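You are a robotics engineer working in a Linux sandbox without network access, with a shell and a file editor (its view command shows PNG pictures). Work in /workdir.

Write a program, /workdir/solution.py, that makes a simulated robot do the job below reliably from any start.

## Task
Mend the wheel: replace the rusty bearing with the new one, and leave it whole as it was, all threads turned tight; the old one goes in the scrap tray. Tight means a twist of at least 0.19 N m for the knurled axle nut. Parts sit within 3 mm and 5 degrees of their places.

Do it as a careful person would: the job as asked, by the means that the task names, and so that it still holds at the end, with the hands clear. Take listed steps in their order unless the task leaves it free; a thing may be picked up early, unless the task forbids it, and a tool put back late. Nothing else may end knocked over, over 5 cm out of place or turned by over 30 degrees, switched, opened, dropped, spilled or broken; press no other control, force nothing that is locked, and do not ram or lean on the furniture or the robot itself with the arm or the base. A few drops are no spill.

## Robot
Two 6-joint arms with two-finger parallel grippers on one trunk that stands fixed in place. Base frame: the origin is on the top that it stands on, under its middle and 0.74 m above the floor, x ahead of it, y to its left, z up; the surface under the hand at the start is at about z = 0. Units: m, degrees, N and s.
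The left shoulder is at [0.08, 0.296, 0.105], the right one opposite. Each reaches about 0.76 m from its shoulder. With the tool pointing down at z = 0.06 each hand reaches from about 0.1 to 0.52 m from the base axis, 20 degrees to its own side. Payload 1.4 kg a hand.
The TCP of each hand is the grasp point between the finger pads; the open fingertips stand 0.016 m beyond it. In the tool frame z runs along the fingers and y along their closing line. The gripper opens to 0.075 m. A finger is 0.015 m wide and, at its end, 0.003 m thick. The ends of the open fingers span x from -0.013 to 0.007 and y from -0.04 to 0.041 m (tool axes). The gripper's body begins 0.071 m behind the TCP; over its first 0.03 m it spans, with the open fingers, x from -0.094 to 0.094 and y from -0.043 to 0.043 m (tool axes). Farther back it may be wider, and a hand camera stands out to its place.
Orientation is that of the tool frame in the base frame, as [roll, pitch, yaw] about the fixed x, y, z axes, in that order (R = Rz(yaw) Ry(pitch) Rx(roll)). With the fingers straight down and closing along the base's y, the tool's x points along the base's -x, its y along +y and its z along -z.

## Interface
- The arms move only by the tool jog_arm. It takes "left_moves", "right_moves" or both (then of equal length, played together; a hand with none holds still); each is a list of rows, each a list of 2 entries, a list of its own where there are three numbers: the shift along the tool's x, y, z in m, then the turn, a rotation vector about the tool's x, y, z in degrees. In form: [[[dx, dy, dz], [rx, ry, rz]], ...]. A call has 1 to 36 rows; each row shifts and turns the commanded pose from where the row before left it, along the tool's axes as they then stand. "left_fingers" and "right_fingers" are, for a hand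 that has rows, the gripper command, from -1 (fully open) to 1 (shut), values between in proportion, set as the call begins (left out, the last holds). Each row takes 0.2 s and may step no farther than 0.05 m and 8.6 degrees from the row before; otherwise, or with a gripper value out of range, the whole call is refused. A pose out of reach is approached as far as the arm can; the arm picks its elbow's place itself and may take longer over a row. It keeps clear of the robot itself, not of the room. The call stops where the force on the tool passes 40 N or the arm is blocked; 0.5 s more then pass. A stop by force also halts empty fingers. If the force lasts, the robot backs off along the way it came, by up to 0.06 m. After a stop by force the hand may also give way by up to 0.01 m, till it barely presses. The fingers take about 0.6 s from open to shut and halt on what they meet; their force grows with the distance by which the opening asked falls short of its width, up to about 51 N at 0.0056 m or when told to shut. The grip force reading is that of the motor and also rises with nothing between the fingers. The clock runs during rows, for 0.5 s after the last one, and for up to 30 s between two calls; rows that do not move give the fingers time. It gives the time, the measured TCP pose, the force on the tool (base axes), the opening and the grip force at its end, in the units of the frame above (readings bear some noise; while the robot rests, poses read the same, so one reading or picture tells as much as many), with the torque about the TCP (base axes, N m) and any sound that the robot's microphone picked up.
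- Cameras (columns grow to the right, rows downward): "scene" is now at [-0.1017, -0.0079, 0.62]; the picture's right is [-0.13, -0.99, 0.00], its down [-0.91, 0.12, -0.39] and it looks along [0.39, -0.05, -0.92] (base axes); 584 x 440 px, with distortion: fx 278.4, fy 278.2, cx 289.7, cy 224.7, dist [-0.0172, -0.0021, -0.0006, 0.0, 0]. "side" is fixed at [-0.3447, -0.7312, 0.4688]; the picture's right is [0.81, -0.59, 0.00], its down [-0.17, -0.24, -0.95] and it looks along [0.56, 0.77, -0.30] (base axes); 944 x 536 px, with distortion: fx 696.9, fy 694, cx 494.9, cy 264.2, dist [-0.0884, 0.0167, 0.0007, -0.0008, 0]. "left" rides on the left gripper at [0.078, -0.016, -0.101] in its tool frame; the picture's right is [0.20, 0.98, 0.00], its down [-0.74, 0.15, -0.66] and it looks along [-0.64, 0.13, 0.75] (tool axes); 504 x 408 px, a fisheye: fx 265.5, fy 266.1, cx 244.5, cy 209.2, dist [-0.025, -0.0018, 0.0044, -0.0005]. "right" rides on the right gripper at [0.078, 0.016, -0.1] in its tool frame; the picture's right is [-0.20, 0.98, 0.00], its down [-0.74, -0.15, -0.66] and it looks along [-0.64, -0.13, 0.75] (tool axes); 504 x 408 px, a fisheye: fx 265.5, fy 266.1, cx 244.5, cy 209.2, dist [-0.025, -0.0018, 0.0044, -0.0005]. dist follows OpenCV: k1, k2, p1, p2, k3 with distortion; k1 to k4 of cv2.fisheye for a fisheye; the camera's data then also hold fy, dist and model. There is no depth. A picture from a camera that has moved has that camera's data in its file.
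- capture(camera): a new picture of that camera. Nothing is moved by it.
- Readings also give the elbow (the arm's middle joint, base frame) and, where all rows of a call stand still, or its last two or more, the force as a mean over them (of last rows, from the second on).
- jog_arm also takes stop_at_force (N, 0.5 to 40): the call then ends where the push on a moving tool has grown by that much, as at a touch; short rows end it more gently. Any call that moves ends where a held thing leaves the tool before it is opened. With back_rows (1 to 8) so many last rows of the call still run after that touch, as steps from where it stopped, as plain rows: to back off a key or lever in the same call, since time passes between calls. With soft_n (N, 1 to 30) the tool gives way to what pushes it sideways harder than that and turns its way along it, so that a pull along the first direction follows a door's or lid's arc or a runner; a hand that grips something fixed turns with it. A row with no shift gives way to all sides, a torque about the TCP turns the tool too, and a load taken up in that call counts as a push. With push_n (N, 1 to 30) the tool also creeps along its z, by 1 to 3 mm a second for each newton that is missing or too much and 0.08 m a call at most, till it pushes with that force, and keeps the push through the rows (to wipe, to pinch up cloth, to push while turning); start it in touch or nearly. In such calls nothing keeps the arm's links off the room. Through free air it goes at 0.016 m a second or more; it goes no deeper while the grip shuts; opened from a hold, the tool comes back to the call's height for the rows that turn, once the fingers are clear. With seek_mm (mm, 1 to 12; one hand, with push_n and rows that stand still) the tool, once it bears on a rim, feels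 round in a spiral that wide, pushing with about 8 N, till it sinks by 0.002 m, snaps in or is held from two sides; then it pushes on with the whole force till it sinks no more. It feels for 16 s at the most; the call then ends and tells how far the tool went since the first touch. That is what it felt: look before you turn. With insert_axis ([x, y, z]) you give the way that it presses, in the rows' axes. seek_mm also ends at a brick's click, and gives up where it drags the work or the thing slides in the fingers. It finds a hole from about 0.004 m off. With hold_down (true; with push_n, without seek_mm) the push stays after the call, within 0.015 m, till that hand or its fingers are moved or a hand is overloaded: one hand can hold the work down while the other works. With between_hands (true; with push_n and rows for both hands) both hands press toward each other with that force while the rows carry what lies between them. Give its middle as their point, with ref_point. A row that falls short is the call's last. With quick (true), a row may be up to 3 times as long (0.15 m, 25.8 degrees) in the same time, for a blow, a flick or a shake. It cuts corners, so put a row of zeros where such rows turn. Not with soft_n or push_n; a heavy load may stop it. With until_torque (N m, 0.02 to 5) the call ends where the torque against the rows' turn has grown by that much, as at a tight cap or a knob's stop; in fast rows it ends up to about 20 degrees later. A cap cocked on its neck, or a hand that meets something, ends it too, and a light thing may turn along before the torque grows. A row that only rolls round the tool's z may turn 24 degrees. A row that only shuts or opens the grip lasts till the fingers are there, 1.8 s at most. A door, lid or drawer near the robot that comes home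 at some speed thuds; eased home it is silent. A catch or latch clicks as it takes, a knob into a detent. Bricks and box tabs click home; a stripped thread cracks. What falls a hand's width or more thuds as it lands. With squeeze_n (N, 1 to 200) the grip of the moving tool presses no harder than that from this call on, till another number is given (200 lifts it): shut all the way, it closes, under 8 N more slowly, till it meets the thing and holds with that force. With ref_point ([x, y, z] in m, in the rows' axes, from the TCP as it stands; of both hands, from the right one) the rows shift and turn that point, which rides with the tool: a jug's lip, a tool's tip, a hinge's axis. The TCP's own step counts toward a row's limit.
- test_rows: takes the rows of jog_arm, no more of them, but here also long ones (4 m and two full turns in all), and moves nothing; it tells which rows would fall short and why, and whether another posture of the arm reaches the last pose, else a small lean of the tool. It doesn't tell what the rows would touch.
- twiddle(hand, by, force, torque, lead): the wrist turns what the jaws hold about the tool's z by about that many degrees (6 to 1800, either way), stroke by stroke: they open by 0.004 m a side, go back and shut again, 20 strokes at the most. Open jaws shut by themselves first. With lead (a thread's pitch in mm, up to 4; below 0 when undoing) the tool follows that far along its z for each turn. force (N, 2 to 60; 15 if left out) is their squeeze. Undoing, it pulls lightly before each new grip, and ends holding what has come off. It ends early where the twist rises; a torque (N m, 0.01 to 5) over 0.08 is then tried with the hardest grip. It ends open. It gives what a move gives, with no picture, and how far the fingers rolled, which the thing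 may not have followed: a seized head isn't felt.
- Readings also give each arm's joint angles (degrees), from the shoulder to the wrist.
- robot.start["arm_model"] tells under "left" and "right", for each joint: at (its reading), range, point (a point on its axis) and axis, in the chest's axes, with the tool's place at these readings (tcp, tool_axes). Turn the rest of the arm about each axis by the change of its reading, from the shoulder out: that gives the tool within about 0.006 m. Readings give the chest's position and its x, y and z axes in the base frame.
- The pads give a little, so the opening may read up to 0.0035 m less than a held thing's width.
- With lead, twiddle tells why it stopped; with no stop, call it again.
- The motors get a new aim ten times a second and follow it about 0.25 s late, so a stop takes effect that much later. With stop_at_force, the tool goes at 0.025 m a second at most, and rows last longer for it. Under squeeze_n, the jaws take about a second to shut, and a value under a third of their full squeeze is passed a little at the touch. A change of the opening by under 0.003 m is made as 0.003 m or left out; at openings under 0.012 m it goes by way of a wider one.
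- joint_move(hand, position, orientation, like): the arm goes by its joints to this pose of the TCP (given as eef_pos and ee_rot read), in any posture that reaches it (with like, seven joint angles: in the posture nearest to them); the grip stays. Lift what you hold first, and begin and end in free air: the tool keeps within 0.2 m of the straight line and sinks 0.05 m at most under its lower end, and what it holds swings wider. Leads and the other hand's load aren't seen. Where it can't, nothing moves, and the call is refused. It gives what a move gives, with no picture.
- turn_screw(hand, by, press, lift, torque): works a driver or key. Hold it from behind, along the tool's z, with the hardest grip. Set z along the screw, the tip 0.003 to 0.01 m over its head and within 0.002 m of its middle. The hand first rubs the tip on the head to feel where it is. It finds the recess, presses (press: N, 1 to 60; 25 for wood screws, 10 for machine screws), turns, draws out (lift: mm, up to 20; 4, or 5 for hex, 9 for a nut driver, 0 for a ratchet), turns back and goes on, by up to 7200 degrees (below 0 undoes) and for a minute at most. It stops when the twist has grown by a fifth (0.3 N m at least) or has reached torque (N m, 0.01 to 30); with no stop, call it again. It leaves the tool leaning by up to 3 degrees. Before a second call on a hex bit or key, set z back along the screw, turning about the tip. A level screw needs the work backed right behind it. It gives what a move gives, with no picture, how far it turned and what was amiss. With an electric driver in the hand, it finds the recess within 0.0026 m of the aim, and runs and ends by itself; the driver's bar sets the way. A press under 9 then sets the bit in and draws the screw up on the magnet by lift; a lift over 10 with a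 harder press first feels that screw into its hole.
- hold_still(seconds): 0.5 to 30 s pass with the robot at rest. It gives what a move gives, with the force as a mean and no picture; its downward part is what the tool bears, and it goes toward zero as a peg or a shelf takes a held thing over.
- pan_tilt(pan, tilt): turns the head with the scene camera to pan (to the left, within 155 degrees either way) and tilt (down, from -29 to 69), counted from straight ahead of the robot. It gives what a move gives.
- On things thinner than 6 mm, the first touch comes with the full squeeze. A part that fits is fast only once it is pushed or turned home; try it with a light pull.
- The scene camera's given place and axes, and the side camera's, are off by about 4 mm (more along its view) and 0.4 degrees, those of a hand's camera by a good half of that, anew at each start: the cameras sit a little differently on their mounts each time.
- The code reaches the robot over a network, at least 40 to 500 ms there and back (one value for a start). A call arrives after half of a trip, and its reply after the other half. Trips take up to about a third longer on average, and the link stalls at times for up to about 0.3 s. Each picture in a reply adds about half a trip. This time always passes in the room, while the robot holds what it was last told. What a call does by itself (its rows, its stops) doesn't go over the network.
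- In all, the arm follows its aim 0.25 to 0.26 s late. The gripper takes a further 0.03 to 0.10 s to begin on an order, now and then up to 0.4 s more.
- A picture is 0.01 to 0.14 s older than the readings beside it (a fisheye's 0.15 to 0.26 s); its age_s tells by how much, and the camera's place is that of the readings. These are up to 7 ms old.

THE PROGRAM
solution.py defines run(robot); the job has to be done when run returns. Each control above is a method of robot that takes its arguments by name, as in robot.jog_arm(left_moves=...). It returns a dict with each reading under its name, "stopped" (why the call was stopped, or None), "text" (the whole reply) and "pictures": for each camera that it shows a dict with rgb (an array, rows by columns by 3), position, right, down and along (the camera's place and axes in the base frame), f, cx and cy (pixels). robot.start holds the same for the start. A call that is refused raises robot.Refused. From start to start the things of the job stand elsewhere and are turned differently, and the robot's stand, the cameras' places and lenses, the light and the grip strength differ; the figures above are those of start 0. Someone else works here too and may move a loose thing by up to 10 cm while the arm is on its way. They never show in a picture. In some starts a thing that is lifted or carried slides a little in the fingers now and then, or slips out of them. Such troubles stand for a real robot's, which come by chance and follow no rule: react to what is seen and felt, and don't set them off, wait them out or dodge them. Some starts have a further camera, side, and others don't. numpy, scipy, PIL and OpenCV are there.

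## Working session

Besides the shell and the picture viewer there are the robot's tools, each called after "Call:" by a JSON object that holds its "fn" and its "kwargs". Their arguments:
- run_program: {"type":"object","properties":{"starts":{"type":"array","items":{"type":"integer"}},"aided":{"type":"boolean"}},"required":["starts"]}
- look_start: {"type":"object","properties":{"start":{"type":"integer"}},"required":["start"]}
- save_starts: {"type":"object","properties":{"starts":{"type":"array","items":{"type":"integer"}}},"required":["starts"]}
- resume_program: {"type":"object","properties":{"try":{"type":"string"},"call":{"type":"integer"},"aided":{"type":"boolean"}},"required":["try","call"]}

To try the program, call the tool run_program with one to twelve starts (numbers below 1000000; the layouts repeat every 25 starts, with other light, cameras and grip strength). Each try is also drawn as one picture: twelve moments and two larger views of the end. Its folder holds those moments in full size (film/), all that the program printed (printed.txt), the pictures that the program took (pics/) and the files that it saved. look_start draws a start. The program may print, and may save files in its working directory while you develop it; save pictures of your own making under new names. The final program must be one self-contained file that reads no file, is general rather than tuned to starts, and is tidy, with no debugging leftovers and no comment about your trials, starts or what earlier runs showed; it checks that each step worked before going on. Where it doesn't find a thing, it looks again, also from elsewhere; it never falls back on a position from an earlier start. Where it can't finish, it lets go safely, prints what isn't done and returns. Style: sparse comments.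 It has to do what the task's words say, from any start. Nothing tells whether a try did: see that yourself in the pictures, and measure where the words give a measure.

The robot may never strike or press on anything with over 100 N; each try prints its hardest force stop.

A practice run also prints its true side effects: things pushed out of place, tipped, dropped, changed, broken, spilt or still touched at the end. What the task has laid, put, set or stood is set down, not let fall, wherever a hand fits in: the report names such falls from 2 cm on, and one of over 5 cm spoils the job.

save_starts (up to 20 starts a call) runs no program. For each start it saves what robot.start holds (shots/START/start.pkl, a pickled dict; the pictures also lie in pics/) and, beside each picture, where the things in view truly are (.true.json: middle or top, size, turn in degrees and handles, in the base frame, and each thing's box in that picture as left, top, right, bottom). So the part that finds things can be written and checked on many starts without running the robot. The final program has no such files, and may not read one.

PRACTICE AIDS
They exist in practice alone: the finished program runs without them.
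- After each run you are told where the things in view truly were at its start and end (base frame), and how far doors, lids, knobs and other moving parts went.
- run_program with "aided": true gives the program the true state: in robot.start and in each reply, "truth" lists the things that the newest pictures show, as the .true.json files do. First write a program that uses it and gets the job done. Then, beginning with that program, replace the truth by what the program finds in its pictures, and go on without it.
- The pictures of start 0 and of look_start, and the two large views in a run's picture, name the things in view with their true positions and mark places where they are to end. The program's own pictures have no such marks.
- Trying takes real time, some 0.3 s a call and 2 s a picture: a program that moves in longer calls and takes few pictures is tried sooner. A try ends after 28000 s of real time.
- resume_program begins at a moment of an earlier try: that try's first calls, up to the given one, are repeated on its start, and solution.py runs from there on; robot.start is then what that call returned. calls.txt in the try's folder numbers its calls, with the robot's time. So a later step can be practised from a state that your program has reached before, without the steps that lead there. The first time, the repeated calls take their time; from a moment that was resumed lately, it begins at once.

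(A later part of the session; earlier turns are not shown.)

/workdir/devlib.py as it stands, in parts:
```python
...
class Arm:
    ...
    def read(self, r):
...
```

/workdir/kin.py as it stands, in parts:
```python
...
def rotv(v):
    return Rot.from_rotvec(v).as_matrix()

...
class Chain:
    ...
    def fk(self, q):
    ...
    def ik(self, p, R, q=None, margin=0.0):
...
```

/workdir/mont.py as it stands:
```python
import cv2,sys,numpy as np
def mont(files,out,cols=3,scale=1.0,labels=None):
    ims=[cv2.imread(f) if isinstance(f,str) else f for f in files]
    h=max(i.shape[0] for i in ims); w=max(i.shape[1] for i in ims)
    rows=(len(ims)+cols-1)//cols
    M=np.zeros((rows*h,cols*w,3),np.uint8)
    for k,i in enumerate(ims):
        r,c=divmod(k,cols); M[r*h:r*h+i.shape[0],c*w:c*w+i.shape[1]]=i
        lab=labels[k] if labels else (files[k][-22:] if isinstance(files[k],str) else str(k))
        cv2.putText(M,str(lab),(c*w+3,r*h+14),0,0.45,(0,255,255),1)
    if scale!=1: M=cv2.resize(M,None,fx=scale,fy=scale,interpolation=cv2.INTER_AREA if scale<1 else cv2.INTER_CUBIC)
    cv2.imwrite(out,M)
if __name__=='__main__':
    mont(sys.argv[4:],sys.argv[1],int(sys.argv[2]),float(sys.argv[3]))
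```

```bash
cd /workdir; ls runs/005_start0; cat > an1.py <<'E'
import pickle,sys
from kin import *
import matplotlib; matplotlib.use('Agg'); import matplotlib.pyplot as plt
E
python3 an1.py; cat > an1.py <<'E'
import pickle,sys
from kin import *
np.set_printoptions(precision=2, suppress=True, linewidth=200)
for s in (0,1,9):
  d=pickle.load(open(f'shots/{s}/start.pkl','rb'))
  C={h:Chain(d['arm_model'][h],np.array([0,0,.105])) for h in('left','right')}
  log=pickle.load(open(f'runs/005_start{s}/log.pkl','rb'))
  for h in C:
    c=C[h]; E=[];T=[];D=[];qp=None; dd=[]
    for l in log:
        if l['hand']!=h: continue
        r=l['r']; qr=np.radians(np.array(r[h+'_joint angles'])[c.idx])
        p=np.array(r[h+'_eef_pos']); R=Rot.from_euler('xyz',r[h+'_ee_rot'],degrees=True).as_matrix()
        q=c.ik(p,R,qr)[0]; qc=c.ik(l['cp'],l['cR'],qr)[0]
        J=c.fk(q)[2]
        tau=J.T@np.r_[r[h+'_contact_force'],r[h+'_moment']]
        E.append(np.degrees(qc-qr)); T.append(tau); D.append(np.degrees(qr-qp) if qp is not None else np.zeros(6)); qp=qr; dd.append(c.fk(qr)[0]-p)
        if s==0 and h=='left': print(np.degrees(qr),E[-1],tau,D[-1])
    E=np.array(E);T=np.array(T);D=np.array(D)
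    print(s,h,'fk err',np.std(dd,0)*1000,np.mean(dd,0)*1000)
    for j in range(6):
        k=np.polyfit(np.radians(E[:,j]),T[:,j],1); res=np.std(T[:,j]-np.polyval(k,np.radians(E[:,j])))
        up=E[D[:,j]>0.3,j]; dn=E[D[:,j]<-0.3,j]
        print('  j',j,'K',k.round(2),'res',res.round(3),'up %.2f±%.2f dn %.2f±%.2f'%(up.mean(),up.std(),dn.mean(),dn.std()))
E
python3 an1.py
```

```text
calls.txt
film
film.png
log.pkl
pics
printed.txt
solution.py
[ 10.9 -15.9 109.1  76.   89.8   1.5] [ 0.84 -0.01  0.22  0.59  0.51  0.22] [-0.25 -0.35 -1.45 -0.89  0.12  0.06] [0. 0. 0. 0. 0. 0.]
[ 40.4 -22.  105.4  79.2  81.9 -24.4] [ 0.41 -0.4  -0.75  0.5  -0.65 -0.61] [-0.41  0.66  1.03  0.02  0.38 -0.03] [ 29.5  -6.1  -3.7   3.2  -7.9 -25.9]
[66.9 -7.5 94.7 73.8 89.6 -0.3] [ 0.32  0.76 -1.17 -0.6   0.39  0.31] [-0.23  0.8   2.21  1.37  0.17 -0.11] [ 26.5  14.5 -10.7  -5.4   7.7  24.1]
[ 66.9 -20.2 107.5  58.2  89.5  -0.1] [ 0.31 -0.41  0.78 -0.87  0.49  0.1 ] [-0.3  -0.79 -2.14 -1.19  0.14 -0.02] [  0.  -12.7  12.8 -15.6  -0.1   0.2]
[ 66.9 -29.4 119.4  45.9  89.4   0.2] [ 0.31 -0.87  1.34 -1.37  0.59 -0.19] [-0.25 -0.76 -2.02 -1.1   0.1  -0.02] [  0.   -9.2  11.9 -12.3  -0.1   0.3]
[67.3 -0.8 89.9 78.4 90.3 -0.2] [-0.08  0.91 -1.2   0.79 -0.3   0.2 ] [-0.23  0.8   2.26  1.31  0.18 -0.09] [  0.4  28.6 -29.5  32.5   0.9  -0.4]
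[67.1 -0.9 90.  78.3 96.1 28.5] [-0.14 -0.41  0.07  0.73  0.79  0.5 ] [ 0.47 -0.31 -1.2  -0.91 -0.35  0.03] [-0.2 -0.1  0.1 -0.1  5.8 28.7]
[ 67.4  -0.8  89.9  78.5  83.7 -28.4] [ 0.08 -0.5   0.15  0.53 -0.59 -0.59] [-0.22  0.08 -0.3  -0.42  0.17 -0.04] [  0.3   0.1  -0.1   0.2 -12.4 -56.9]
[67.3 -5.9 92.9 73.8 89.6 -0.3] [-0.09 -0.82  0.62 -0.59  0.4   0.3 ] [-0.18 -0.34 -1.56 -1.07  0.06 -0.08] [-0.1 -5.1  3.  -4.7  5.9 28.1]
[67.5  8.7 84.6 85.4 90.  -0.4] [-0.29  0.71 -1.1   0.69  0.    0.4 ] [ 0.18  0.6   1.51  0.78 -0.09 -0.06] [ 0.2 14.6 -8.3 11.6  0.4 -0.1]
[63.   8.7 84.8 85.7 90.4 34.8] [-0.76 -1.14  0.85  0.28  0.17  0.22] [ 0.19 -0.39 -2.05 -1.62 -0.28  0.17] [-4.5  0.   0.2  0.3  0.4 35.2]
[59.5  3.5 90.4 85.6 90.6 71.3] [-0.55 -0.8   0.56  0.43  0.35  0.44] [ 0.33 -0.43 -1.92 -1.38 -0.46  0.17] [-3.5 -5.2  5.6 -0.1  0.2 36.5]
[61.6  6.8 86.7 85.6 90.6 35.4] [ 0.63  0.75 -1.04  0.37 -0.03 -0.38] [-0.41  0.63  1.52  0.77  0.41 -0.12] [  2.1   3.3  -3.7   0.    0.  -35.9]
[66.9  8.4 85.  85.6 90.5  0.8] [ 0.32  1.01 -1.49  0.48 -0.5  -0.79] [-0.47  0.67  2.4   1.59  0.26  0.  ] [  5.3   1.6  -1.7   0.   -0.1 -34.6]
[ 71.8   8.4  85.1  85.7  90.1 -34.6] [ 0.4  -0.83  0.53  0.29 -0.67 -0.4 ] [-0.02 -0.46 -2.04 -1.49  0.2  -0.12] [  4.9   0.    0.1   0.1  -0.4 -35.4]
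[ 75.2   3.5  90.6  85.7  89.4 -71. ] [ 0.3  -0.78  0.34  0.33 -0.35 -0.71] [-0.11 -0.38 -1.76 -1.28  0.38 -0.2 ] [  3.4  -4.9   5.5   0.   -0.7 -36.4]
[67.7  8.8 84.4 85.7 89.7 -0.3] [-0.49  0.61 -0.9   0.39  0.3   0.3 ] [ 0.4   0.4   1.43  0.91 -0.27 -0.01] [-7.5  5.3 -6.2  0.   0.3 70.7]
[ 67.3 -10.2  94.7  71.1  89.5  -0.2] [-0.09 -0.51  0.82 -0.9   0.5   0.2 ] [-0.17 -0.51 -1.59 -0.95  0.08 -0.08] [ -0.4 -19.   10.3 -14.6  -0.2   0.1]
[ 67.3 -10.8  93.4  70.1  90.7   1. ] [ 0.46 -0.47 -1.19 -0.73  0.55  0.65] [-0.34  0.85  0.75  0.08  0.18 -0.11] [ 0.  -0.6 -1.3 -1.   1.2  1.2]
[ 67.5 -10.1  93.6  72.2  90.9  -1.6] [ 0.14  0.67  0.62  0.85  0.36 -0.39] [-0.14 -1.15 -1.48 -0.45  0.02 -0.  ] [ 0.2  0.7  0.2  2.1  0.2 -2.6]
[ 68.8 -11.4  94.2  70.8  91.3  -0.1] [-0.16 -0.81  0.75 -0.78  0.15  0.27] [-0.14 -0.65 -2.19 -1.41  0.15 -0.1 ] [ 1.3 -1.3  0.6 -1.4  0.4  1.5]
[ 67.2 -10.8  92.5  70.7  91.2   0.2] [-0.8   0.14 -0.35 -0.88 -0.52  0.37] [ 0.71  0.78  2.52  1.74 -0.4   0.06] [-1.6  0.6 -1.7 -0.1 -0.1  0.3]
[ 67.6 -10.9  95.2  73.   91.3   0.3] [ 0.08  0.08  0.82  0.25 -0.55  0.31] [-0.37 -0.52 -1.37 -0.88  0.32 -0.12] [ 0.4 -0.1  2.7  2.3  0.1  0.1]
[ 67.6 -10.9  93.1  72.9  90.6  -0.4] [ 0.38  0.1  -0.53 -0.69 -0.49 -0.35] [-0.36  0.86  1.42  0.62  0.22  0.03] [ 0.   0.  -2.1 -0.1 -0.7 -0.7]
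[67.5 -9.4 95.1 71.7 90.7 -0.3] [-0.34  0.59  0.69 -0.96 -0.42 -0.41] [ 0.34 -0.34 -0.64 -0.19 -0.2   0.12] [-0.1  1.5  2.  -1.2  0.1  0.1]
[ 67.6 -10.7  95.   71.9  89.6   0.2] [-0.01 -0.3  -1.39  0.97 -0.69  0.3 ] [-0.05  0.82  0.95  0.07  0.1  -0.05] [ 0.1 -1.3 -0.1  0.2 -1.1  0.5]
[65.8 -9.6 95.1 70.6 90.9 -1.4] [-0.25  0.58  0.09 -0.33  0.6  -0.37] [ 0.56 -0.48 -0.48  0.05 -0.42  0.11] [-1.8  1.1  0.1 -1.3  1.3 -1.6]
[ 66.1 -11.5  95.1  71.5  89.6  -1.6] [ 0.46 -0.25 -1.26  0.99 -0.68 -0.19] [-0.45  0.49  0.53 -0.05  0.31 -0.04] [ 0.3 -1.9  0.   0.9 -1.3 -0.2]
[ 66.2 -11.5  93.6  71.5  89.4   0. ] [ 0.63 -0.06 -1.19  0.13 -0.21  0.69] [-0.44  0.77  1.25  0.53  0.37 -0.11] [ 0.1  0.  -1.5  0.  -0.2  1.6]
[66.2 -9.5 93.7 70.3 90.   1.2] [-0.19  0.91 -0.18 -0.58  0.51  0.51] [ 0.19 -0.38 -0.39  0.07 -0.15 -0.02] [ 0.   2.   0.1 -1.2  0.6  1.2]
[66.5 -9.2 93.7 70.5 90.1  1.3] [0.48 0.65 0.34 0.52 0.39 0.68] [-0.33 -0.21  0.17  0.27  0.17 -0.1 ] [0.3 0.3 0.  0.2 0.1 0.1]
[ 68.6 -10.   94.6  70.7  90.    1.2] [ 0.4  -0.51  0.47  0.6   0.11 -0.06] [-0.3  -0.47 -1.94 -1.47  0.17 -0.09] [ 2.1 -0.8  0.9  0.2 -0.1 -0.1]
[67.5 -9.9 94.8 72.2 89.1  1.2] [-0.62  0.48  0.08  0.84 -0.65 -0.27] [ 0.5  -0.61 -1.13 -0.59 -0.26  0.1 ] [-1.1  0.1  0.2  1.5 -0.9  0. ]
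[68.4 -9.6 93.6 72.2 91.2  1.2] [ 0.53  1.1  -1.46  0.53  0.72  0.63] [-0.86  0.72  2.14  1.32  0.49 -0.2 ] [ 0.9  0.3 -1.2  0.   2.1  0. ]
[67.1 -9.6 94.2 72.2 90.7  0. ] [-0.59  0.19  0.63 -0.25 -0.74 -0.53] [ 0.49 -0.52 -1.38 -0.79 -0.25  0.12] [-1.3  0.   0.6  0.  -0.5 -1.2]
[67.7 -9.7 94.2 72.1 90.5  0.6] [ 0.12  0.19 -0.64 -0.7  -0.62  0.26] [-0.29  0.19  0.13  0.04  0.23 -0.1 ] [ 0.6 -0.1  0.  -0.1 -0.2  0.6]
[66.6 -9.6 94.2 71.1 90.5 -0.6] [-0.3  -0.28  0.06 -0.72 -0.05 -0.36] [ 0.07 -0.27 -1.25 -0.86 -0.04  0.07] [-1.1  0.1  0.  -1.   0.  -1.2]
[67.2 -9.7 94.3 71.1 90.6 -0.6] [ 0.53 -0.62  0.59 -0.65  0.08 -0.26] [-0.62 -0.48 -1.84 -1.21  0.37 -0.08] [ 0.6 -0.1  0.1  0.   0.1  0. ]
[66.9 -9.7 94.3 71.2 89.9 -0.6] [ 0.   -0.79  0.67  0.23 -0.38  0.09] [ 0.27 -0.56 -1.69 -1.09 -0.09  0.02] [-0.3  0.   0.   0.1 -0.7  0. ]
[ 67.3 -10.1  94.2  71.1  89.9  -0.5] [ 0.69 -0.8  -0.91 -0.22  0.27  0.61] [-0.39  0.74  0.84  0.19  0.27 -0.12] [ 0.4 -0.4 -0.1 -0.1  0.   0.1]
[ 67.4 -10.   94.2  71.1  90.3  -0.3] [ 0.43 -0.24 -0.57  0.03  0.32  0.55] [-0.31  0.73  1.4   0.69  0.16 -0.1 ] [0.1 0.1 0.  0.  0.4 0.2]
[ 67.4 -10.1  94.2  71.2  90.3  -0.4] [ 0.72 -0.52 -0.05  0.29  0.39 -0.31] [-0.29  0.21 -0.4  -0.57  0.13  0.02] [ 0.  -0.1  0.   0.1  0.  -0.1]
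[ 27.1 -27.1 106.7  83.9  77.7 -38.5] [-0.98 -0.09  0.2   1.05 -0.69 -0.83] [ 0.36 -0.31 -1.32 -0.83 -0.42  0.08] [-40.3 -17.   12.5  12.7 -12.6 -38.1]
[ 12.4 -16.6 109.   77.3  89.8   1.5] [-0.65  0.68  0.33 -0.7   0.5   0.22] [ 0.38 -0.05  0.09  0.25 -0.34  0.  ] [-14.7  10.5   2.3  -6.6  12.1  40. ]
0 left fk err [0.18 0.17 0.21] [-0.02 -0.04  0.15]
  j 0 K [-37.55  -0.04] res 0.195 up 0.30±0.24 dn -0.55±0.25
  j 1 K [15.72  0.02] res 0.558 up 0.72±0.22 dn -0.56±0.24
  j 2 K [-96.32  -0.43] res 0.687 up 0.64±0.28 dn -1.03±0.33
  j 3 K [ 4.18 -0.23] res 0.92 up 0.74±0.25 dn -0.76±0.24
  j 4 K [-3.16  0.05] res 0.259 up 0.37±0.29 dn -0.60±0.13
  j 5 K [-3.25 -0.02] res 0.088 up 0.34±0.20 dn -0.47±0.25
0 right fk err [0.21 0.2  0.28] [-0.01  0.06  0.04]
  j 0 K [-42.79  -0.04] res 0.205 up 0.32±0.12 dn -0.38±0.20
  j 1 K [19.65  0.02] res 0.877 up 0.73±0.31 dn -0.78±0.50
  j 2 K [-105.66   -0.  ] res 1.076 up 0.62±0.44 dn -0.96±0.58
  j 3 K [35.85  0.09] res 1.184 up 0.41±0.39 dn -0.74±0.23
  j 4 K [1.37 0.04] res 0.152 up 0.69±0.13 dn -0.65±0.44
  j 5 K [-3.91 -0.  ] res 0.048 up 0.44±0.13 dn -0.46±0.22
1 left fk err [0.21 0.18 0.18] [-0.04  0.03  0.06]
  j 0 K [-38.14   0.04] res 0.204 up 0.45±0.12 dn -0.36±0.24
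  j 1 K [17.94  0.06] res 0.604 up 0.63±0.21 dn -0.66±0.24
  j 2 K [-106.77   -0.09] res 0.767 up 0.65±0.30 dn -0.90±0.24
  j 3 K [ 7.14 -0.15] res 0.959 up 0.66±0.31 dn -0.82±0.49
  j 4 K [-3.66  0.04] res 0.244 up 0.41±0.40 dn -0.51±0.35
  j 5 K [-3.33 -0.02] res 0.094 up 0.45±0.26 dn -0.49±0.16
1 right fk err [0.2  0.19 0.19] [-0.03 -0.07  0.02]
  j 0 K [-39.09   0.05] res 0.205 up 0.43±0.25 dn -0.19±0.30
  j 1 K [22.35 -0.11] res 0.77 up 0.87±0.23 dn -0.68±0.49
  j 2 K [-119.15   -0.56] res 1.001 up 0.36±0.39 dn -1.11±0.25
  j 3 K [39.11 -0.03] res 1.2 up 0.60±0.41 dn -0.56±0.42
  j 4 K [1.51 0.05] res 0.151 up 0.48±0.49 dn -0.39±0.41
  j 5 K [-5.23  0.01] res 0.048 up 0.83±0.25 dn -0.43±0.20
9 left fk err [0.2  0.18 0.22] [0.   0.02 0.01]
  j 0 K [-33.35  -0.03] res 0.182 up 0.24±0.16 dn -0.30±0.18
  j 1 K [12.27  0.05] res 0.59 up 0.62±0.18 dn -0.77±0.17
  j 2 K [-104.86   -0.36] res 0.538 up 0.64±0.19 dn -1.11±0.18
  j 3 K [ 3.2  -0.13] res 0.966 up 0.86±0.20 dn -0.75±0.15
  j 4 K [-6.36  0.03] res 0.175 up 0.35±0.36 dn -0.56±0.38
  j 5 K [-4.   -0.02] res 0.077 up 0.55±0.21 dn -0.64±0.38
9 right fk err [0.23 0.22 0.21] [-0.06 -0.02 -0.03]
  j 0 K [-38.09   0.03] res 0.214 up 0.30±0.20 dn -0.19±0.22
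  j 1 K [24.91  0.02] res 0.782 up 0.83±0.13 dn -0.75±0.44
  j 2 K [-125.53   -0.28] res 0.933 up 0.39±0.40 dn -1.14±0.21
  j 3 K [42.92  0.06] res 1.212 up 0.60±0.36 dn -0.52±0.43
  j 4 K [0.43 0.03] res 0.139 up 0.52±0.41 dn -0.61±0.51
  j 5 K [-6.33 -0.01] res 0.046 up 0.50±0.09 dn -0.43±0.16Traceback (most recent call last):
  File "/workdir/an1.py", line 3, in <module>
    import matplotlib; matplotlib.use('Agg'); import matplotlib.pyplot as plt
    ^^^^^^^^^^^^^^^^^
ModuleNotFoundError: No module named 'matplotlib'
```

```bash
cd /workdir; cat > vis.py <<'E'

import cv2
from scipy.ndimage import map_coordinates

UP = np.array([0.0, 0.0, 1.0])


def unit(v):
    return v / np.linalg.norm(v, axis=-1, keepdims=True)


def frame(axis):
    x = unit(np.cross([0.0, 1.0, 0.0], axis) if abs(axis[1]) < 0.9 else np.cross(axis, UP))
    return np.column_stack([x, np.cross(axis, x), axis])


class View:
    def __init__(self, pic):
        self.rgb = cv2.GaussianBlur(np.asarray(pic['rgb'], np.float32), (0, 0), 0.6)
        self.o = np.array(pic['position'], float)
        self.R = Rot.from_matrix(np.column_stack([pic['right'], pic['down'], pic['along']])).as_matrix()
        self.f = np.array([pic['f'], pic.get('fy', pic['f'])])
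        self.c = np.array([pic['cx'], pic['cy']])
        self.k = np.r_[pic.get('dist', []), np.zeros(5)][:5]
        self.fisheye = pic.get('model') == 'fisheye'

    def _distort(self, x):
        k = self.k
        r2 = (x ** 2).sum(-1, keepdims=True)
        if self.fisheye:
            return x * (1 + r2 * (k[0] + r2 * (k[1] + r2 * (k[2] + r2 * k[3]))))
        r2 = np.minimum(r2, 3.0)
        p = k[[3, 2]]
        return x * (1 + r2 * (k[0] + r2 * (k[1] + r2 * k[4])) + 2 * (x @ p)[..., None]) + r2 * p

    def project(self, P):
        X = (P - self.o) @ self.R
        if self.fisheye:
            r = np.linalg.norm(X[..., :2], axis=-1, keepdims=True) + 1e-12
            x = X[..., :2] / r * np.minimum(np.arctan2(r, X[..., 2:]), 1.6)
        else:
            x = X[..., :2] / np.maximum(X[..., 2:], 1e-3)
        return self._distort(x) * self.f + self.c

    def rays(self, uv):
        y = (np.asarray(uv, float) - self.c) / self.f
        x = y
        for _ in range(6):
            x = x + y - self._distort(x)
        if self.fisheye:
            t = np.linalg.norm(x, axis=-1, keepdims=True) + 1e-12
            d = np.concatenate([x * np.sin(t) / t, np.cos(t)], -1)
        else:
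            d = unit(np.concatenate([x, np.ones_like(x[..., :1])], -1))
        return d @ self.R.T

    def on_plane(self, uv, z):
        d = self.rays(uv)
        return self.o + d * ((z - self.o[2]) / d[..., 2:])

    def sample(self, img, uv):
        uv = uv.astype(np.float32)
        return cv2.remap(img, uv[..., 0], uv[..., 1], cv2.INTER_LINEAR, borderMode=cv2.BORDER_REPLICATE)
E
cat > dv.py <<'E'
import pickle,json,sys,glob
exec(open('/workdir/kin.py').read()); exec(open('/workdir/vis.py').read())
from mont import mont
np.set_printoptions(precision=3, suppress=True, linewidth=200)
def loadpic(base):
    base=base.replace('.png','')
    p=json.load(open(base+'.json')); p['rgb']=cv2.imread(base+'.png')[...,::-1].copy(); return p
def ringpts(o,ax,r,z,n=120):
    a=np.linspace(0,2*np.pi,n,endpoint=False); return o+np.c_[r*np.cos(a),r*np.sin(a),np.full(n,z)]@frame(ax).T
def zoom(pic,box,k):
    x0,y0,x1,y1=box
    M=np.array([[k,0,-x0*k],[0,k,-y0*k]],float)
    im=cv2.warpAffine(np.ascontiguousarray(pic['rgb'][...,::-1]),M,(int((x1-x0)*k),int((y1-y0)*k)),flags=cv2.INTER_CUBIC)
    def dots(uv,col=(0,255,0),r=1):
        for u in (np.asarray(uv).reshape(-1,2)-[x0,y0])*k:
            if np.all(np.abs(u)<1e4): cv2.circle(im,(int(round(u[0]*4)),int(round(u[1]*4))),int(r*4),col,-1,cv2.LINE_AA,2)
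    return im,dots
E
python3 - <<'E'
exec(open('dv.py').read())
# rectified side elevation: resample side picture on vertical plane through axle
ims=[]
for s in (1,7,9,4):
    d=pickle.load(open(f'shots/{s}/start.pkl','rb')); pic=d['pictures']['side']; v=View(pic)
    t=json.load(open(f'shots/{s}/pics/000_side.true.json'))['things']
    W=np.array([o for o in t if o['name']=='sack truck wheel'][0]['centre'])*[1,1,0]
    e=unit(np.cross(W-v.o,UP)); 
    xs=np.arange(-0.09,0.09,0.0002); zs=np.arange(0.17,-0.01,-0.0002)
    P=W+xs[None,:,None]*e+zs[:,None,None]*UP
    uv=v.project(P).astype(np.float32)
    im=cv2.remap(np.ascontiguousarray(pic['rgb'][...,::-1]),uv[...,0],uv[...,1],cv2.INTER_CUBIC)
    im=(255*(im/255.)**0.7).astype(np.uint8)
    for x in range(0,900,50):
        for y in range(0,900,50): cv2.circle(im,(x,y),1,(0,255,0),-1)
    print(np.degrees(np.arcsin(unit(v.o-W-[0,0,.1])[2])))
    ims.append(im)
mont(ims,'m.png',2)
E
```

```text
20.32772938917122
17.68979277382609
17.6325875720283
17.69339575384879
```

View /workdir/m.png

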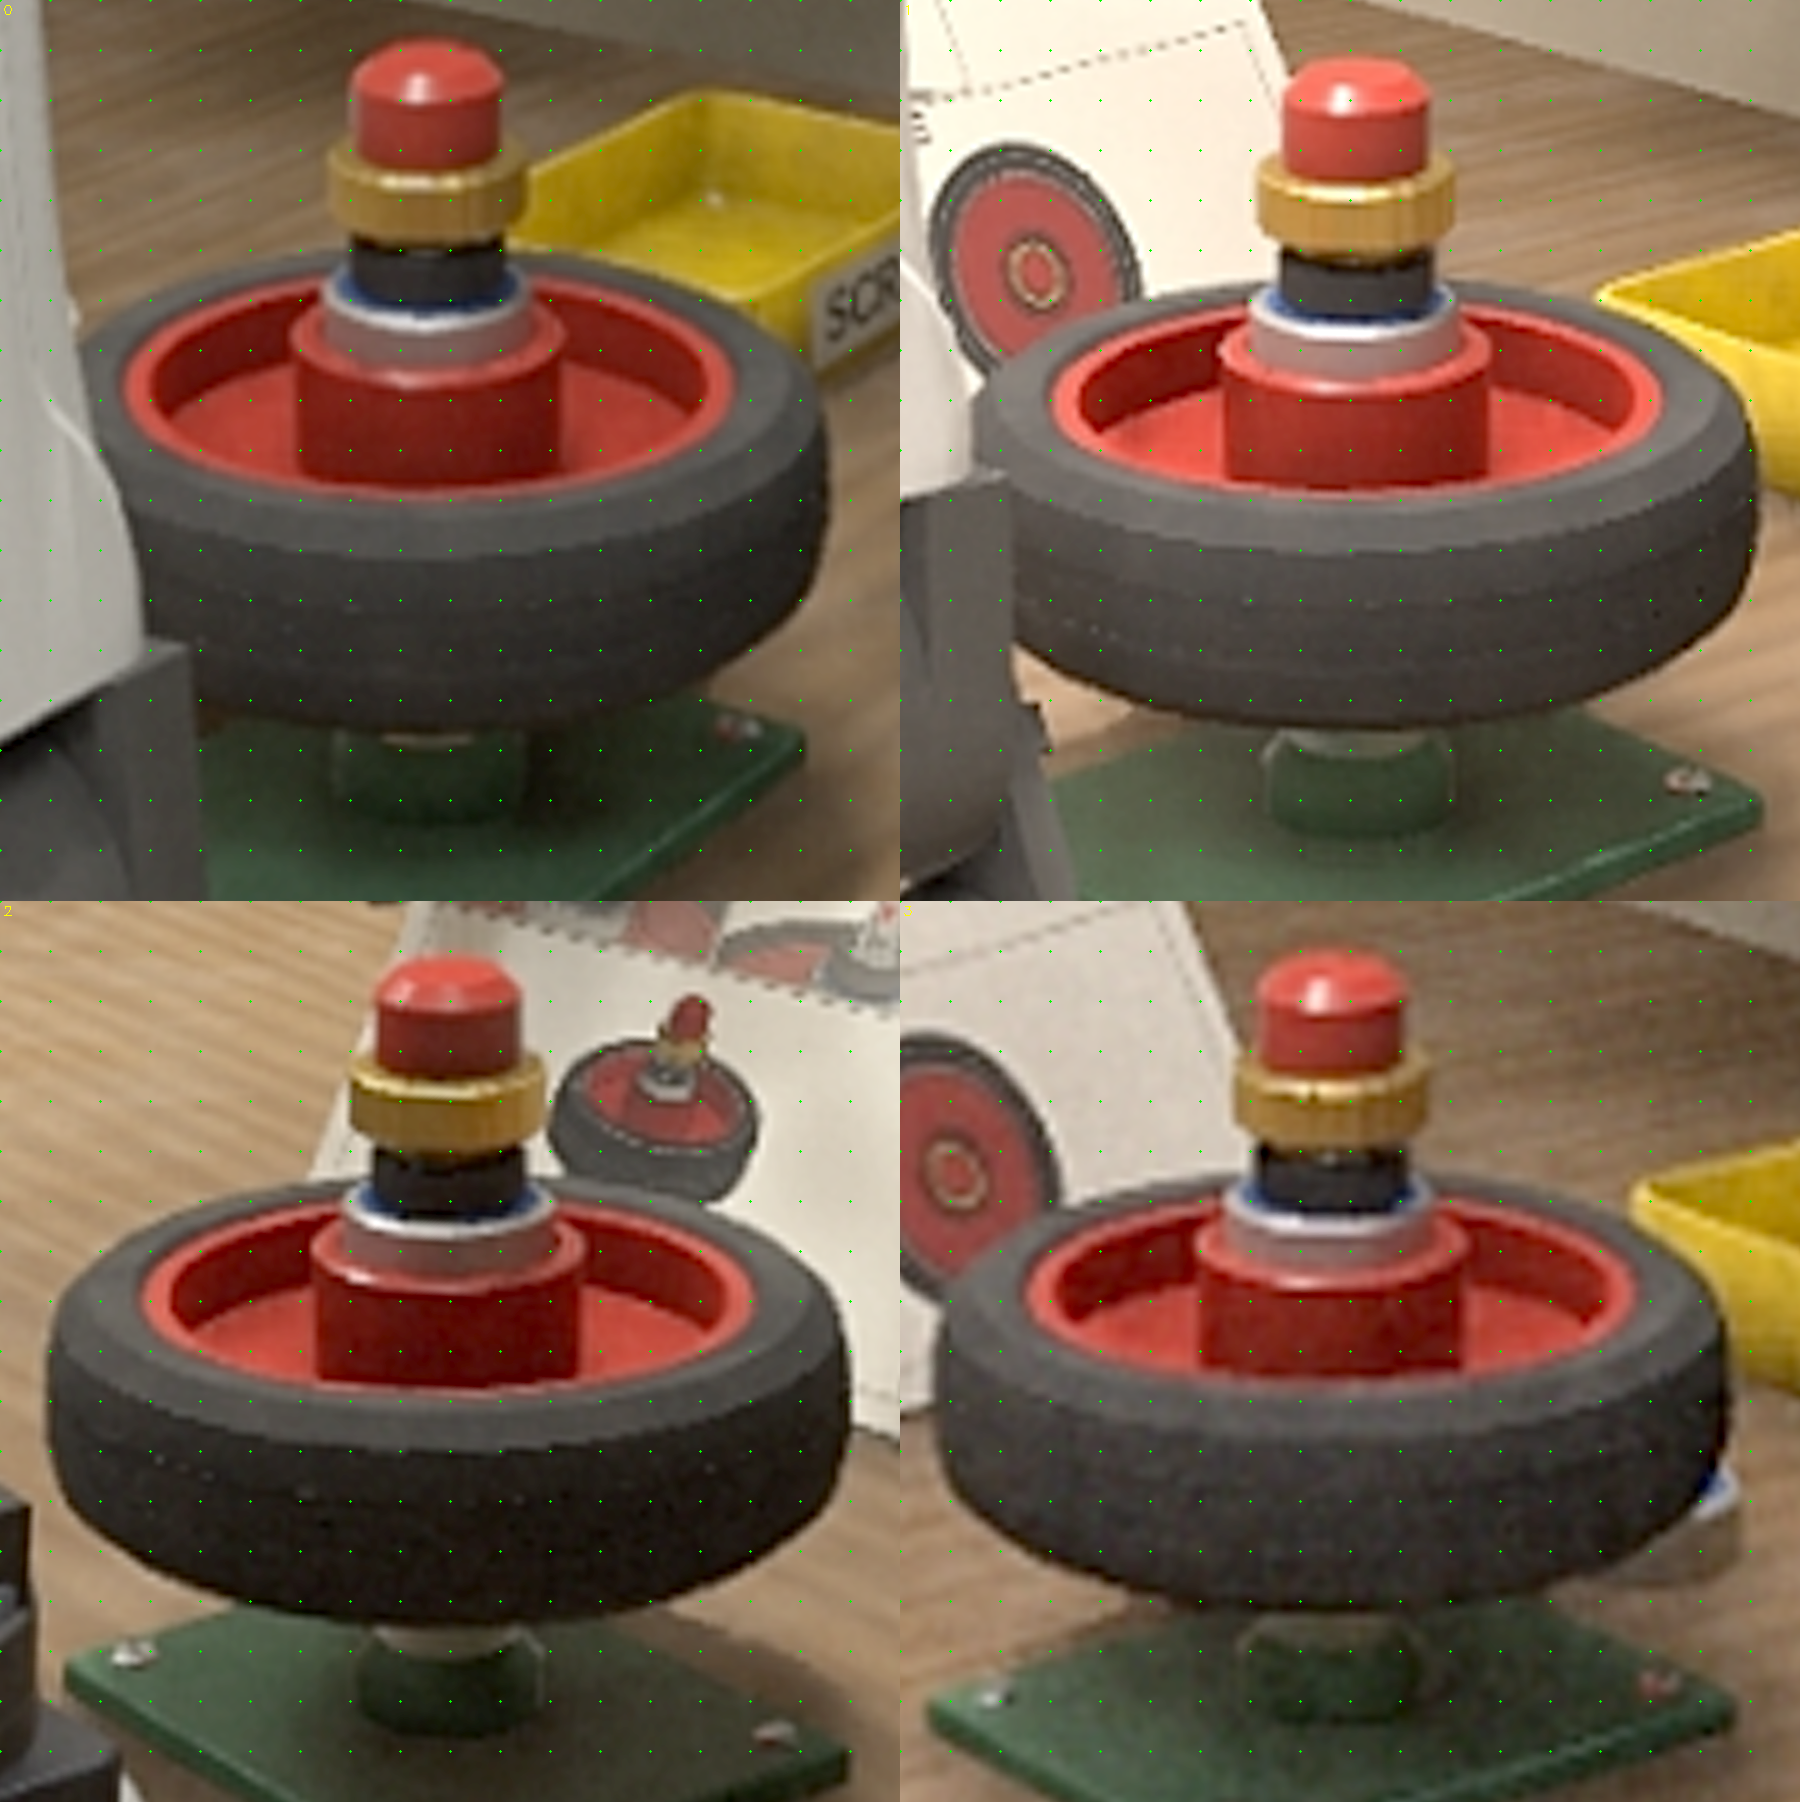

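```bash
cd /workdir; cat > trk.py <<'E'

RED, DARK, STEEL, BLUE, GOLD, GREEN, RUST, NONE = range(8)


class Shape:
    """A turned part: its outline as (radius, height, material) in mm, height from its foot."""

    def __init__(self, *outline):
        pts = np.array(outline, float)
        self.a, self.b = pts[:-1, :2] / 1000, pts[1:, :2] / 1000
        self.mat = pts[:-1, 2].astype(int)
        self.radius, self.height = self.a.max(0)

    def cast(self, o, d):
        (r0, z0), (r1, z1) = self.a.T, self.b.T
        flat = np.abs(z1 - z0) < 1e-9
        k = (r1 - r0) / np.where(flat, 1, z1 - z0)
        dz = np.where(np.abs(d[:, 2:]) < 1e-9, 1e-9, d[:, 2:])
        dd, od, oo = (d[:, :2] ** 2).sum(1, keepdims=True), d[:, :2] @ o[:2, None], o[:2] @ o[:2]
        m = r0 + k * (o[2] - z0)
        A, B, C = dd - (k * dz) ** 2, od - m * k * dz, oo - m * m
        with np.errstate(invalid='ignore', divide='ignore'):
            root = np.sqrt(B * B - A * C)
            best = np.full(A.shape, np.inf)
            for t in ((-B - root) / A, (-B + root) / A):
                z = o[2] + t * dz
                best = np.where(~flat & (t > 0) & ((z - z0) * (z - z1) <= 0), np.minimum(best, t), best)
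            t = (z0 - o[2]) / dz
            r = np.sqrt(oo + 2 * t * od + t * t * dd)
            best = np.where(flat & (t > 0) & ((r - r0) * (r - r1) <= 0), t, best)
        return best.min(1), self.mat[best.argmin(1)]

    def contour(self, eye, spacing):
        """Points and tangents of all circles and of the flanks' outlines as seen from eye."""
        P, T = [], []
        for (r0, z0), (r1, z1) in zip(self.a, self.b):
            if r0 > 0:
                a = np.linspace(0, 2 * np.pi, int(np.clip(2 * np.pi * r0 / spacing, 16, 120)), endpoint=False)
                P.append(np.c_[r0 * np.cos(a), r0 * np.sin(a), np.full(len(a), z0)])
                T.append(np.c_[-np.sin(a), np.cos(a), 0 * a])
            if abs(z1 - z0) > 0.002:
                c = (r0 + (r1 - r0) / (z1 - z0) * (eye[2] - z0)) / np.hypot(eye[0], eye[1])
                for side in (-1, 1) if abs(c) < 1 else ():
                    a = np.arctan2(eye[1], eye[0]) + side * np.arccos(c)
                    p0, p1 = (np.array([r * np.cos(a), r * np.sin(a), z]) for r, z in ((r0, z0), (r1, z1)))
                    n = int(abs(z1 - z0) / spacing) + 1
                    P.append(p0 + (p1 - p0) * ((np.arange(n) + 0.5) / n)[:, None])
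                    T.append(np.tile(unit(p1 - p0), (n, 1)))
        return np.vstack(P), np.vstack(T)


class Body:
    """Parts stacked on one axis: (shape, height of its foot) each."""

    def __init__(self, parts, o, axis=UP):
        self.parts, self.o, self.axis = parts, np.array(o, float), np.array(axis, float)

    def at(self, z):
        return self.o + z * self.axis

    def cast(self, eye, d):
        F = frame(self.axis)
        hits = [s.cast((eye - self.at(z)) @ F, d @ F) for s, z in self.parts]
        t, m = np.array([h[0] for h in hits]), np.array([h[1] for h in hits])
        return t.min(0), m[t.argmin(0), np.arange(len(d))]

    def contour(self, eye, spacing):
        F = frame(self.axis)
        out = [(s.contour((eye - self.at(z)) @ F, spacing), z) for s, z in self.parts]
        return (np.vstack([P @ F.T + self.at(z) for (P, _), z in out]), np.vstack([T @ F.T for (_, T), _ in out]))


def ramp(x, lo, hi):
    return np.clip((x - lo) / (hi - lo), 0, 1)


def materials(rgb):
    r, g, b = np.moveaxis(rgb + 6, -1, 0)
    u, v, top = np.log(r / g), np.log(b / g), rgb.max(-1)
    grey = ramp(np.abs(u - 0.05), 0.3, 0.15) * ramp(np.abs(v + 0.05), 0.35, 0.2)
    maps = [
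        ramp(u + np.minimum(v, 0), 0.12, 0.45),
        ramp(top, 120, 60) * ramp(u, 0.5, 0.2) * ramp(v - u, 0.6, 0.3),
        ramp(top, 60, 120) * grey,
        ramp(v - u, 0.1, 0.5),
        ramp(v, -0.5, -0.8) * ramp(u + v, 0.1, -0.2),
        ramp(u, -0.05, -0.3) * ramp(v, 0.1, -0.1),
        ramp(u, 0.3, 0.5) * ramp(v, -0.2, -0.4),
        0 * u]
    return np.stack(maps, -1)


def scene_cast(view, bodies, uv):
    d = view.rays(uv)
    t, m = np.full(len(d), np.inf), np.full(len(d), NONE)
    for b in bodies:
        tb, mb = b.cast(view.o, d)
        m, t = np.where(tb < t, mb, m), np.minimum(t, tb)
    return t, m


def edges(view, body, others=(), spacing=3.0):
    """Visible borders between materials: their points, normals in the picture and the materials on both sides."""
    scale = np.linalg.norm(body.at(body.parts[-1][1]) - view.o) / view.f[0]
    P, T = body.contour(view.o, spacing * scale)
    uv = view.project(P)
    n = unit(view.project(P + 1e-4 * T) - uv + 1e-12)[:, ::-1] * [1, -1]
    keep = view.usable(uv)
    P, uv, n = P[keep], uv[keep], n[keep]
    bodies = [body, *others]
    (ta, a), (tb, b) = (scene_cast(view, bodies, uv + s * n) for s in (-0.15, 0.15))
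    dist = np.linalg.norm(P - view.o, axis=1)
    keep = (a != b) & (np.minimum(ta, tb) > dist - 0.004)
    P, uv, n, a, b = (x[keep] for x in (P, uv, n, a, b))
    keep = (scene_cast(view, bodies, uv - 2 * n)[1] == a) & (scene_cast(view, bodies, uv + 2 * n)[1] == b)
    return [x[keep] for x in (P, n, a, b)]


def find_edges(view, uv, n, a, b, reach):
    """Offset along each normal to the best step from material a to b, and how clear it is."""
    t = np.arange(-reach - 3, reach + 3.25, 0.5)
    col = view.sample(view.rgb, uv[:, None] + t[:, None] * n[:, None])
    like, row = materials(col), np.arange(len(uv))
    side = like[row, :, a] - like[row, :, b]
    k = np.arange(6, len(t) - 6)
    step = sum(side[:, k - s] - side[:, k + s] for s in (2, 3, 4)) / 3
    step = step / np.where((a == NONE) | (b == NONE), 1, 1.5)[:, None]
    root = np.sqrt(col + 4)
    grad = np.linalg.norm(root[:, 2:] - root[:, :-2], axis=2)
    score = np.maximum(step, 0) * np.sqrt(grad[:, k - 1]) * (1 - 0.5 * (t[k] / reach) ** 2)
    best = score.argmax(1)
    i = k[best]
    near = i[:, None] + np.arange(-4, 5)
    prof = col[row[:, None], near]
    jump = prof[:, -1] - prof[:, 0]
    slope = np.maximum((np.diff(prof, axis=1) * jump[:, None]).sum(2), 0) ** 2 + 1e-9
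    offset = t[i] + slope @ (np.arange(-3.5, 4) * 0.5) / slope.sum(1)
    return offset, ramp(step[row, best], 0.1, 0.5) * ramp(np.linalg.norm(jump, axis=1), 8, 25)


def track(view, body, others=(), reaches=(24, 12, 6, 3, 2), pivot=0.0, loose=0.02, lean=6.0):
    """Fits the body's place and axis to the picture; returns the share of its edges that were found."""
    o0, axis0 = body.at(pivot), body.axis
    F = frame(axis0)[:, :2]
    for reach in reaches:
        P, n, a, b = edges(view, body, others)
        if len(P) < 12:
            return 0.0
        uv = view.project(P)
        offset, clear = find_edges(view, uv, n, a, b, reach)
        arm = P - body.at(pivot)
        moves = [np.tile(e, (len(P), 1)) for e in np.eye(3)] + [np.cross(w, arm) for w in F.T]
        J = np.column_stack([((view.project(P + 1e-5 * m) - uv) * n).sum(1) / 1e-5 for m in moves])
        prior = 1 / np.r_[np.broadcast_to(loose, 3), [np.radians(lean)] * 2] ** 2
        drift = np.r_[body.at(pivot) - o0, np.cross(axis0, body.axis) @ F]
        x = np.zeros(5)
        for scale in np.geomspace(reach, max(0.4, reach / 8), 8):
            w = clear / (1 + ((offset - J @ x) / scale) ** 2) ** 2 / max(1, scale) ** 2
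            x = np.linalg.solve(J.T @ (J * w[:, None]) + np.diag(prior), J.T @ (w * offset) - prior * drift)
        centre = body.at(pivot) + x[:3]
        body.axis = unit(rotv(F @ x[3:]) @ body.axis)
        body.o = centre - pivot * body.axis
    view.last = (P, uv, n, a, b, offset, clear, offset - J @ x)
    return float(np.mean(clear * (np.abs(offset - J @ x) < 1.0)))
E
cat >> vis.py <<'E'

    def usable(self, uv):
        h, w = self.rgb.shape[:2]
        ok = (uv > 3).all(-1) & (uv < [w - 4, h - 4]).all(-1)
        if self.fisheye:
            ok &= np.linalg.norm((uv - self.c) / self.f, axis=-1) < 0.95
        return ok
E
cat > shapes.py <<'E'

WHEEL = Shape((21.5, 49, RED), (21.5, 56, RED), (27, 56, RED), (27, 31, RED), (55, 31, RED), (55, 46, RED), (61, 46, DARK),
              (72, 47, DARK), (78.5, 41, DARK), (80, 28, DARK), (78.5, 15, DARK), (72, 9, DARK), (61, 10, RED),
              (55, 10, RED), (55, 25, RED), (27, 25, RED), (27, 0, RED), (21.5, 0, RED), (21.5, 7, RED), (14, 7, RED), (14, 49, RED), (21.5, 49, RED))
BEARING = Shape((10.5, 0, STEEL), (10.5, 16, STEEL), (13, 16, BLUE), (18, 16, STEEL), (21, 16, STEEL), (21, 0, STEEL), (10.5, 0, STEEL))
COLLAR = Shape((10.5, 0, DARK), (10.5, 10, DARK), (16, 10, DARK), (16, 0, DARK), (10.5, 0, DARK))
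NUT = Shape((8, 0, GOLD), (8, 16, GOLD), (19, 16, GOLD), (20, 15, GOLD), (20, 4, GOLD), (16, 4, GOLD), (16, 0, GOLD), (8, 0, GOLD))
CAP = Shape((0, 18, RED), (11, 18, RED), (15, 15, RED), (15, 0, RED), (0, 0, RED))
STACK = [(WHEEL, 0.043), (BEARING, 0.092), (COLLAR, 0.108), (NUT, 0.119), (CAP, 0.135)]
E
cat >> dv.py <<'E'
exec(open('/workdir/trk.py').read()); exec(open('/workdir/shapes.py').read())
def overlay(pic,v,k=3,box=None,pad=12,lasts=None):
    lasts=lasts or [v.last]
    alluv=np.vstack([l[1] for l in lasts])
    if box is None: box=(*(alluv.min(0)-pad).astype(int),*(alluv.max(0)+pad).astype(int))
    im,dots=zoom(pic,box,k)
    for (P,uv,n,a,b,off,clear,res) in lasts:
        fit=uv+n*(off-res)[:,None]
        good=(clear>0.3)&(np.abs(res)<1)
        dots(fit[good],(0,255,0)); dots(fit[~good],(255,0,255))
    return im
def rpy(a): return Rot.from_euler('xyz',a,degrees=True).as_matrix()
E
cat > an2.py <<'E'
exec(open('dv.py').read())
import time
ims=[]
W=np.array([0.165,0.05,0])
for s in (0,1,9):
  log=pickle.load(open(f'runs/005_start{s}/log.pkl','rb'))
  for i,l in enumerate(log):
    if 'pic' not in l: continue
    h=l['hand']; r=l['r2']; v=View(l['pic']); b=Body(STACK,W); t0=time.time()
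    q=track(v,b,pivot=0.1)
    p=np.array(r[h+'_eef_pos']); R=rpy(r[h+'_ee_rot'])
    print(s,h,i,'q=%.2f'%q,'dcap',(b.at(.14)-W-[0,0,.14])*1000,'axis',np.degrees(b.axis[:2]),'joints',r[h+'_joint angles'],'%.2f'%(time.time()-t0))
    if i in (2,4,10,46): ims.append(overlay(l['pic'],v,2.4))
mont(ims,'m.png',4)
E
python3 an2.py
```

```text
Traceback (most recent call last):
  File "/workdir/an2.py", line 11, in <module>
    p=np.array(r[h+'_eef_pos']); R=rpy(r[h+'_ee_rot'])
               ~^^^^^^^^^^^^^^
KeyError: 'left_eef_pos'
```

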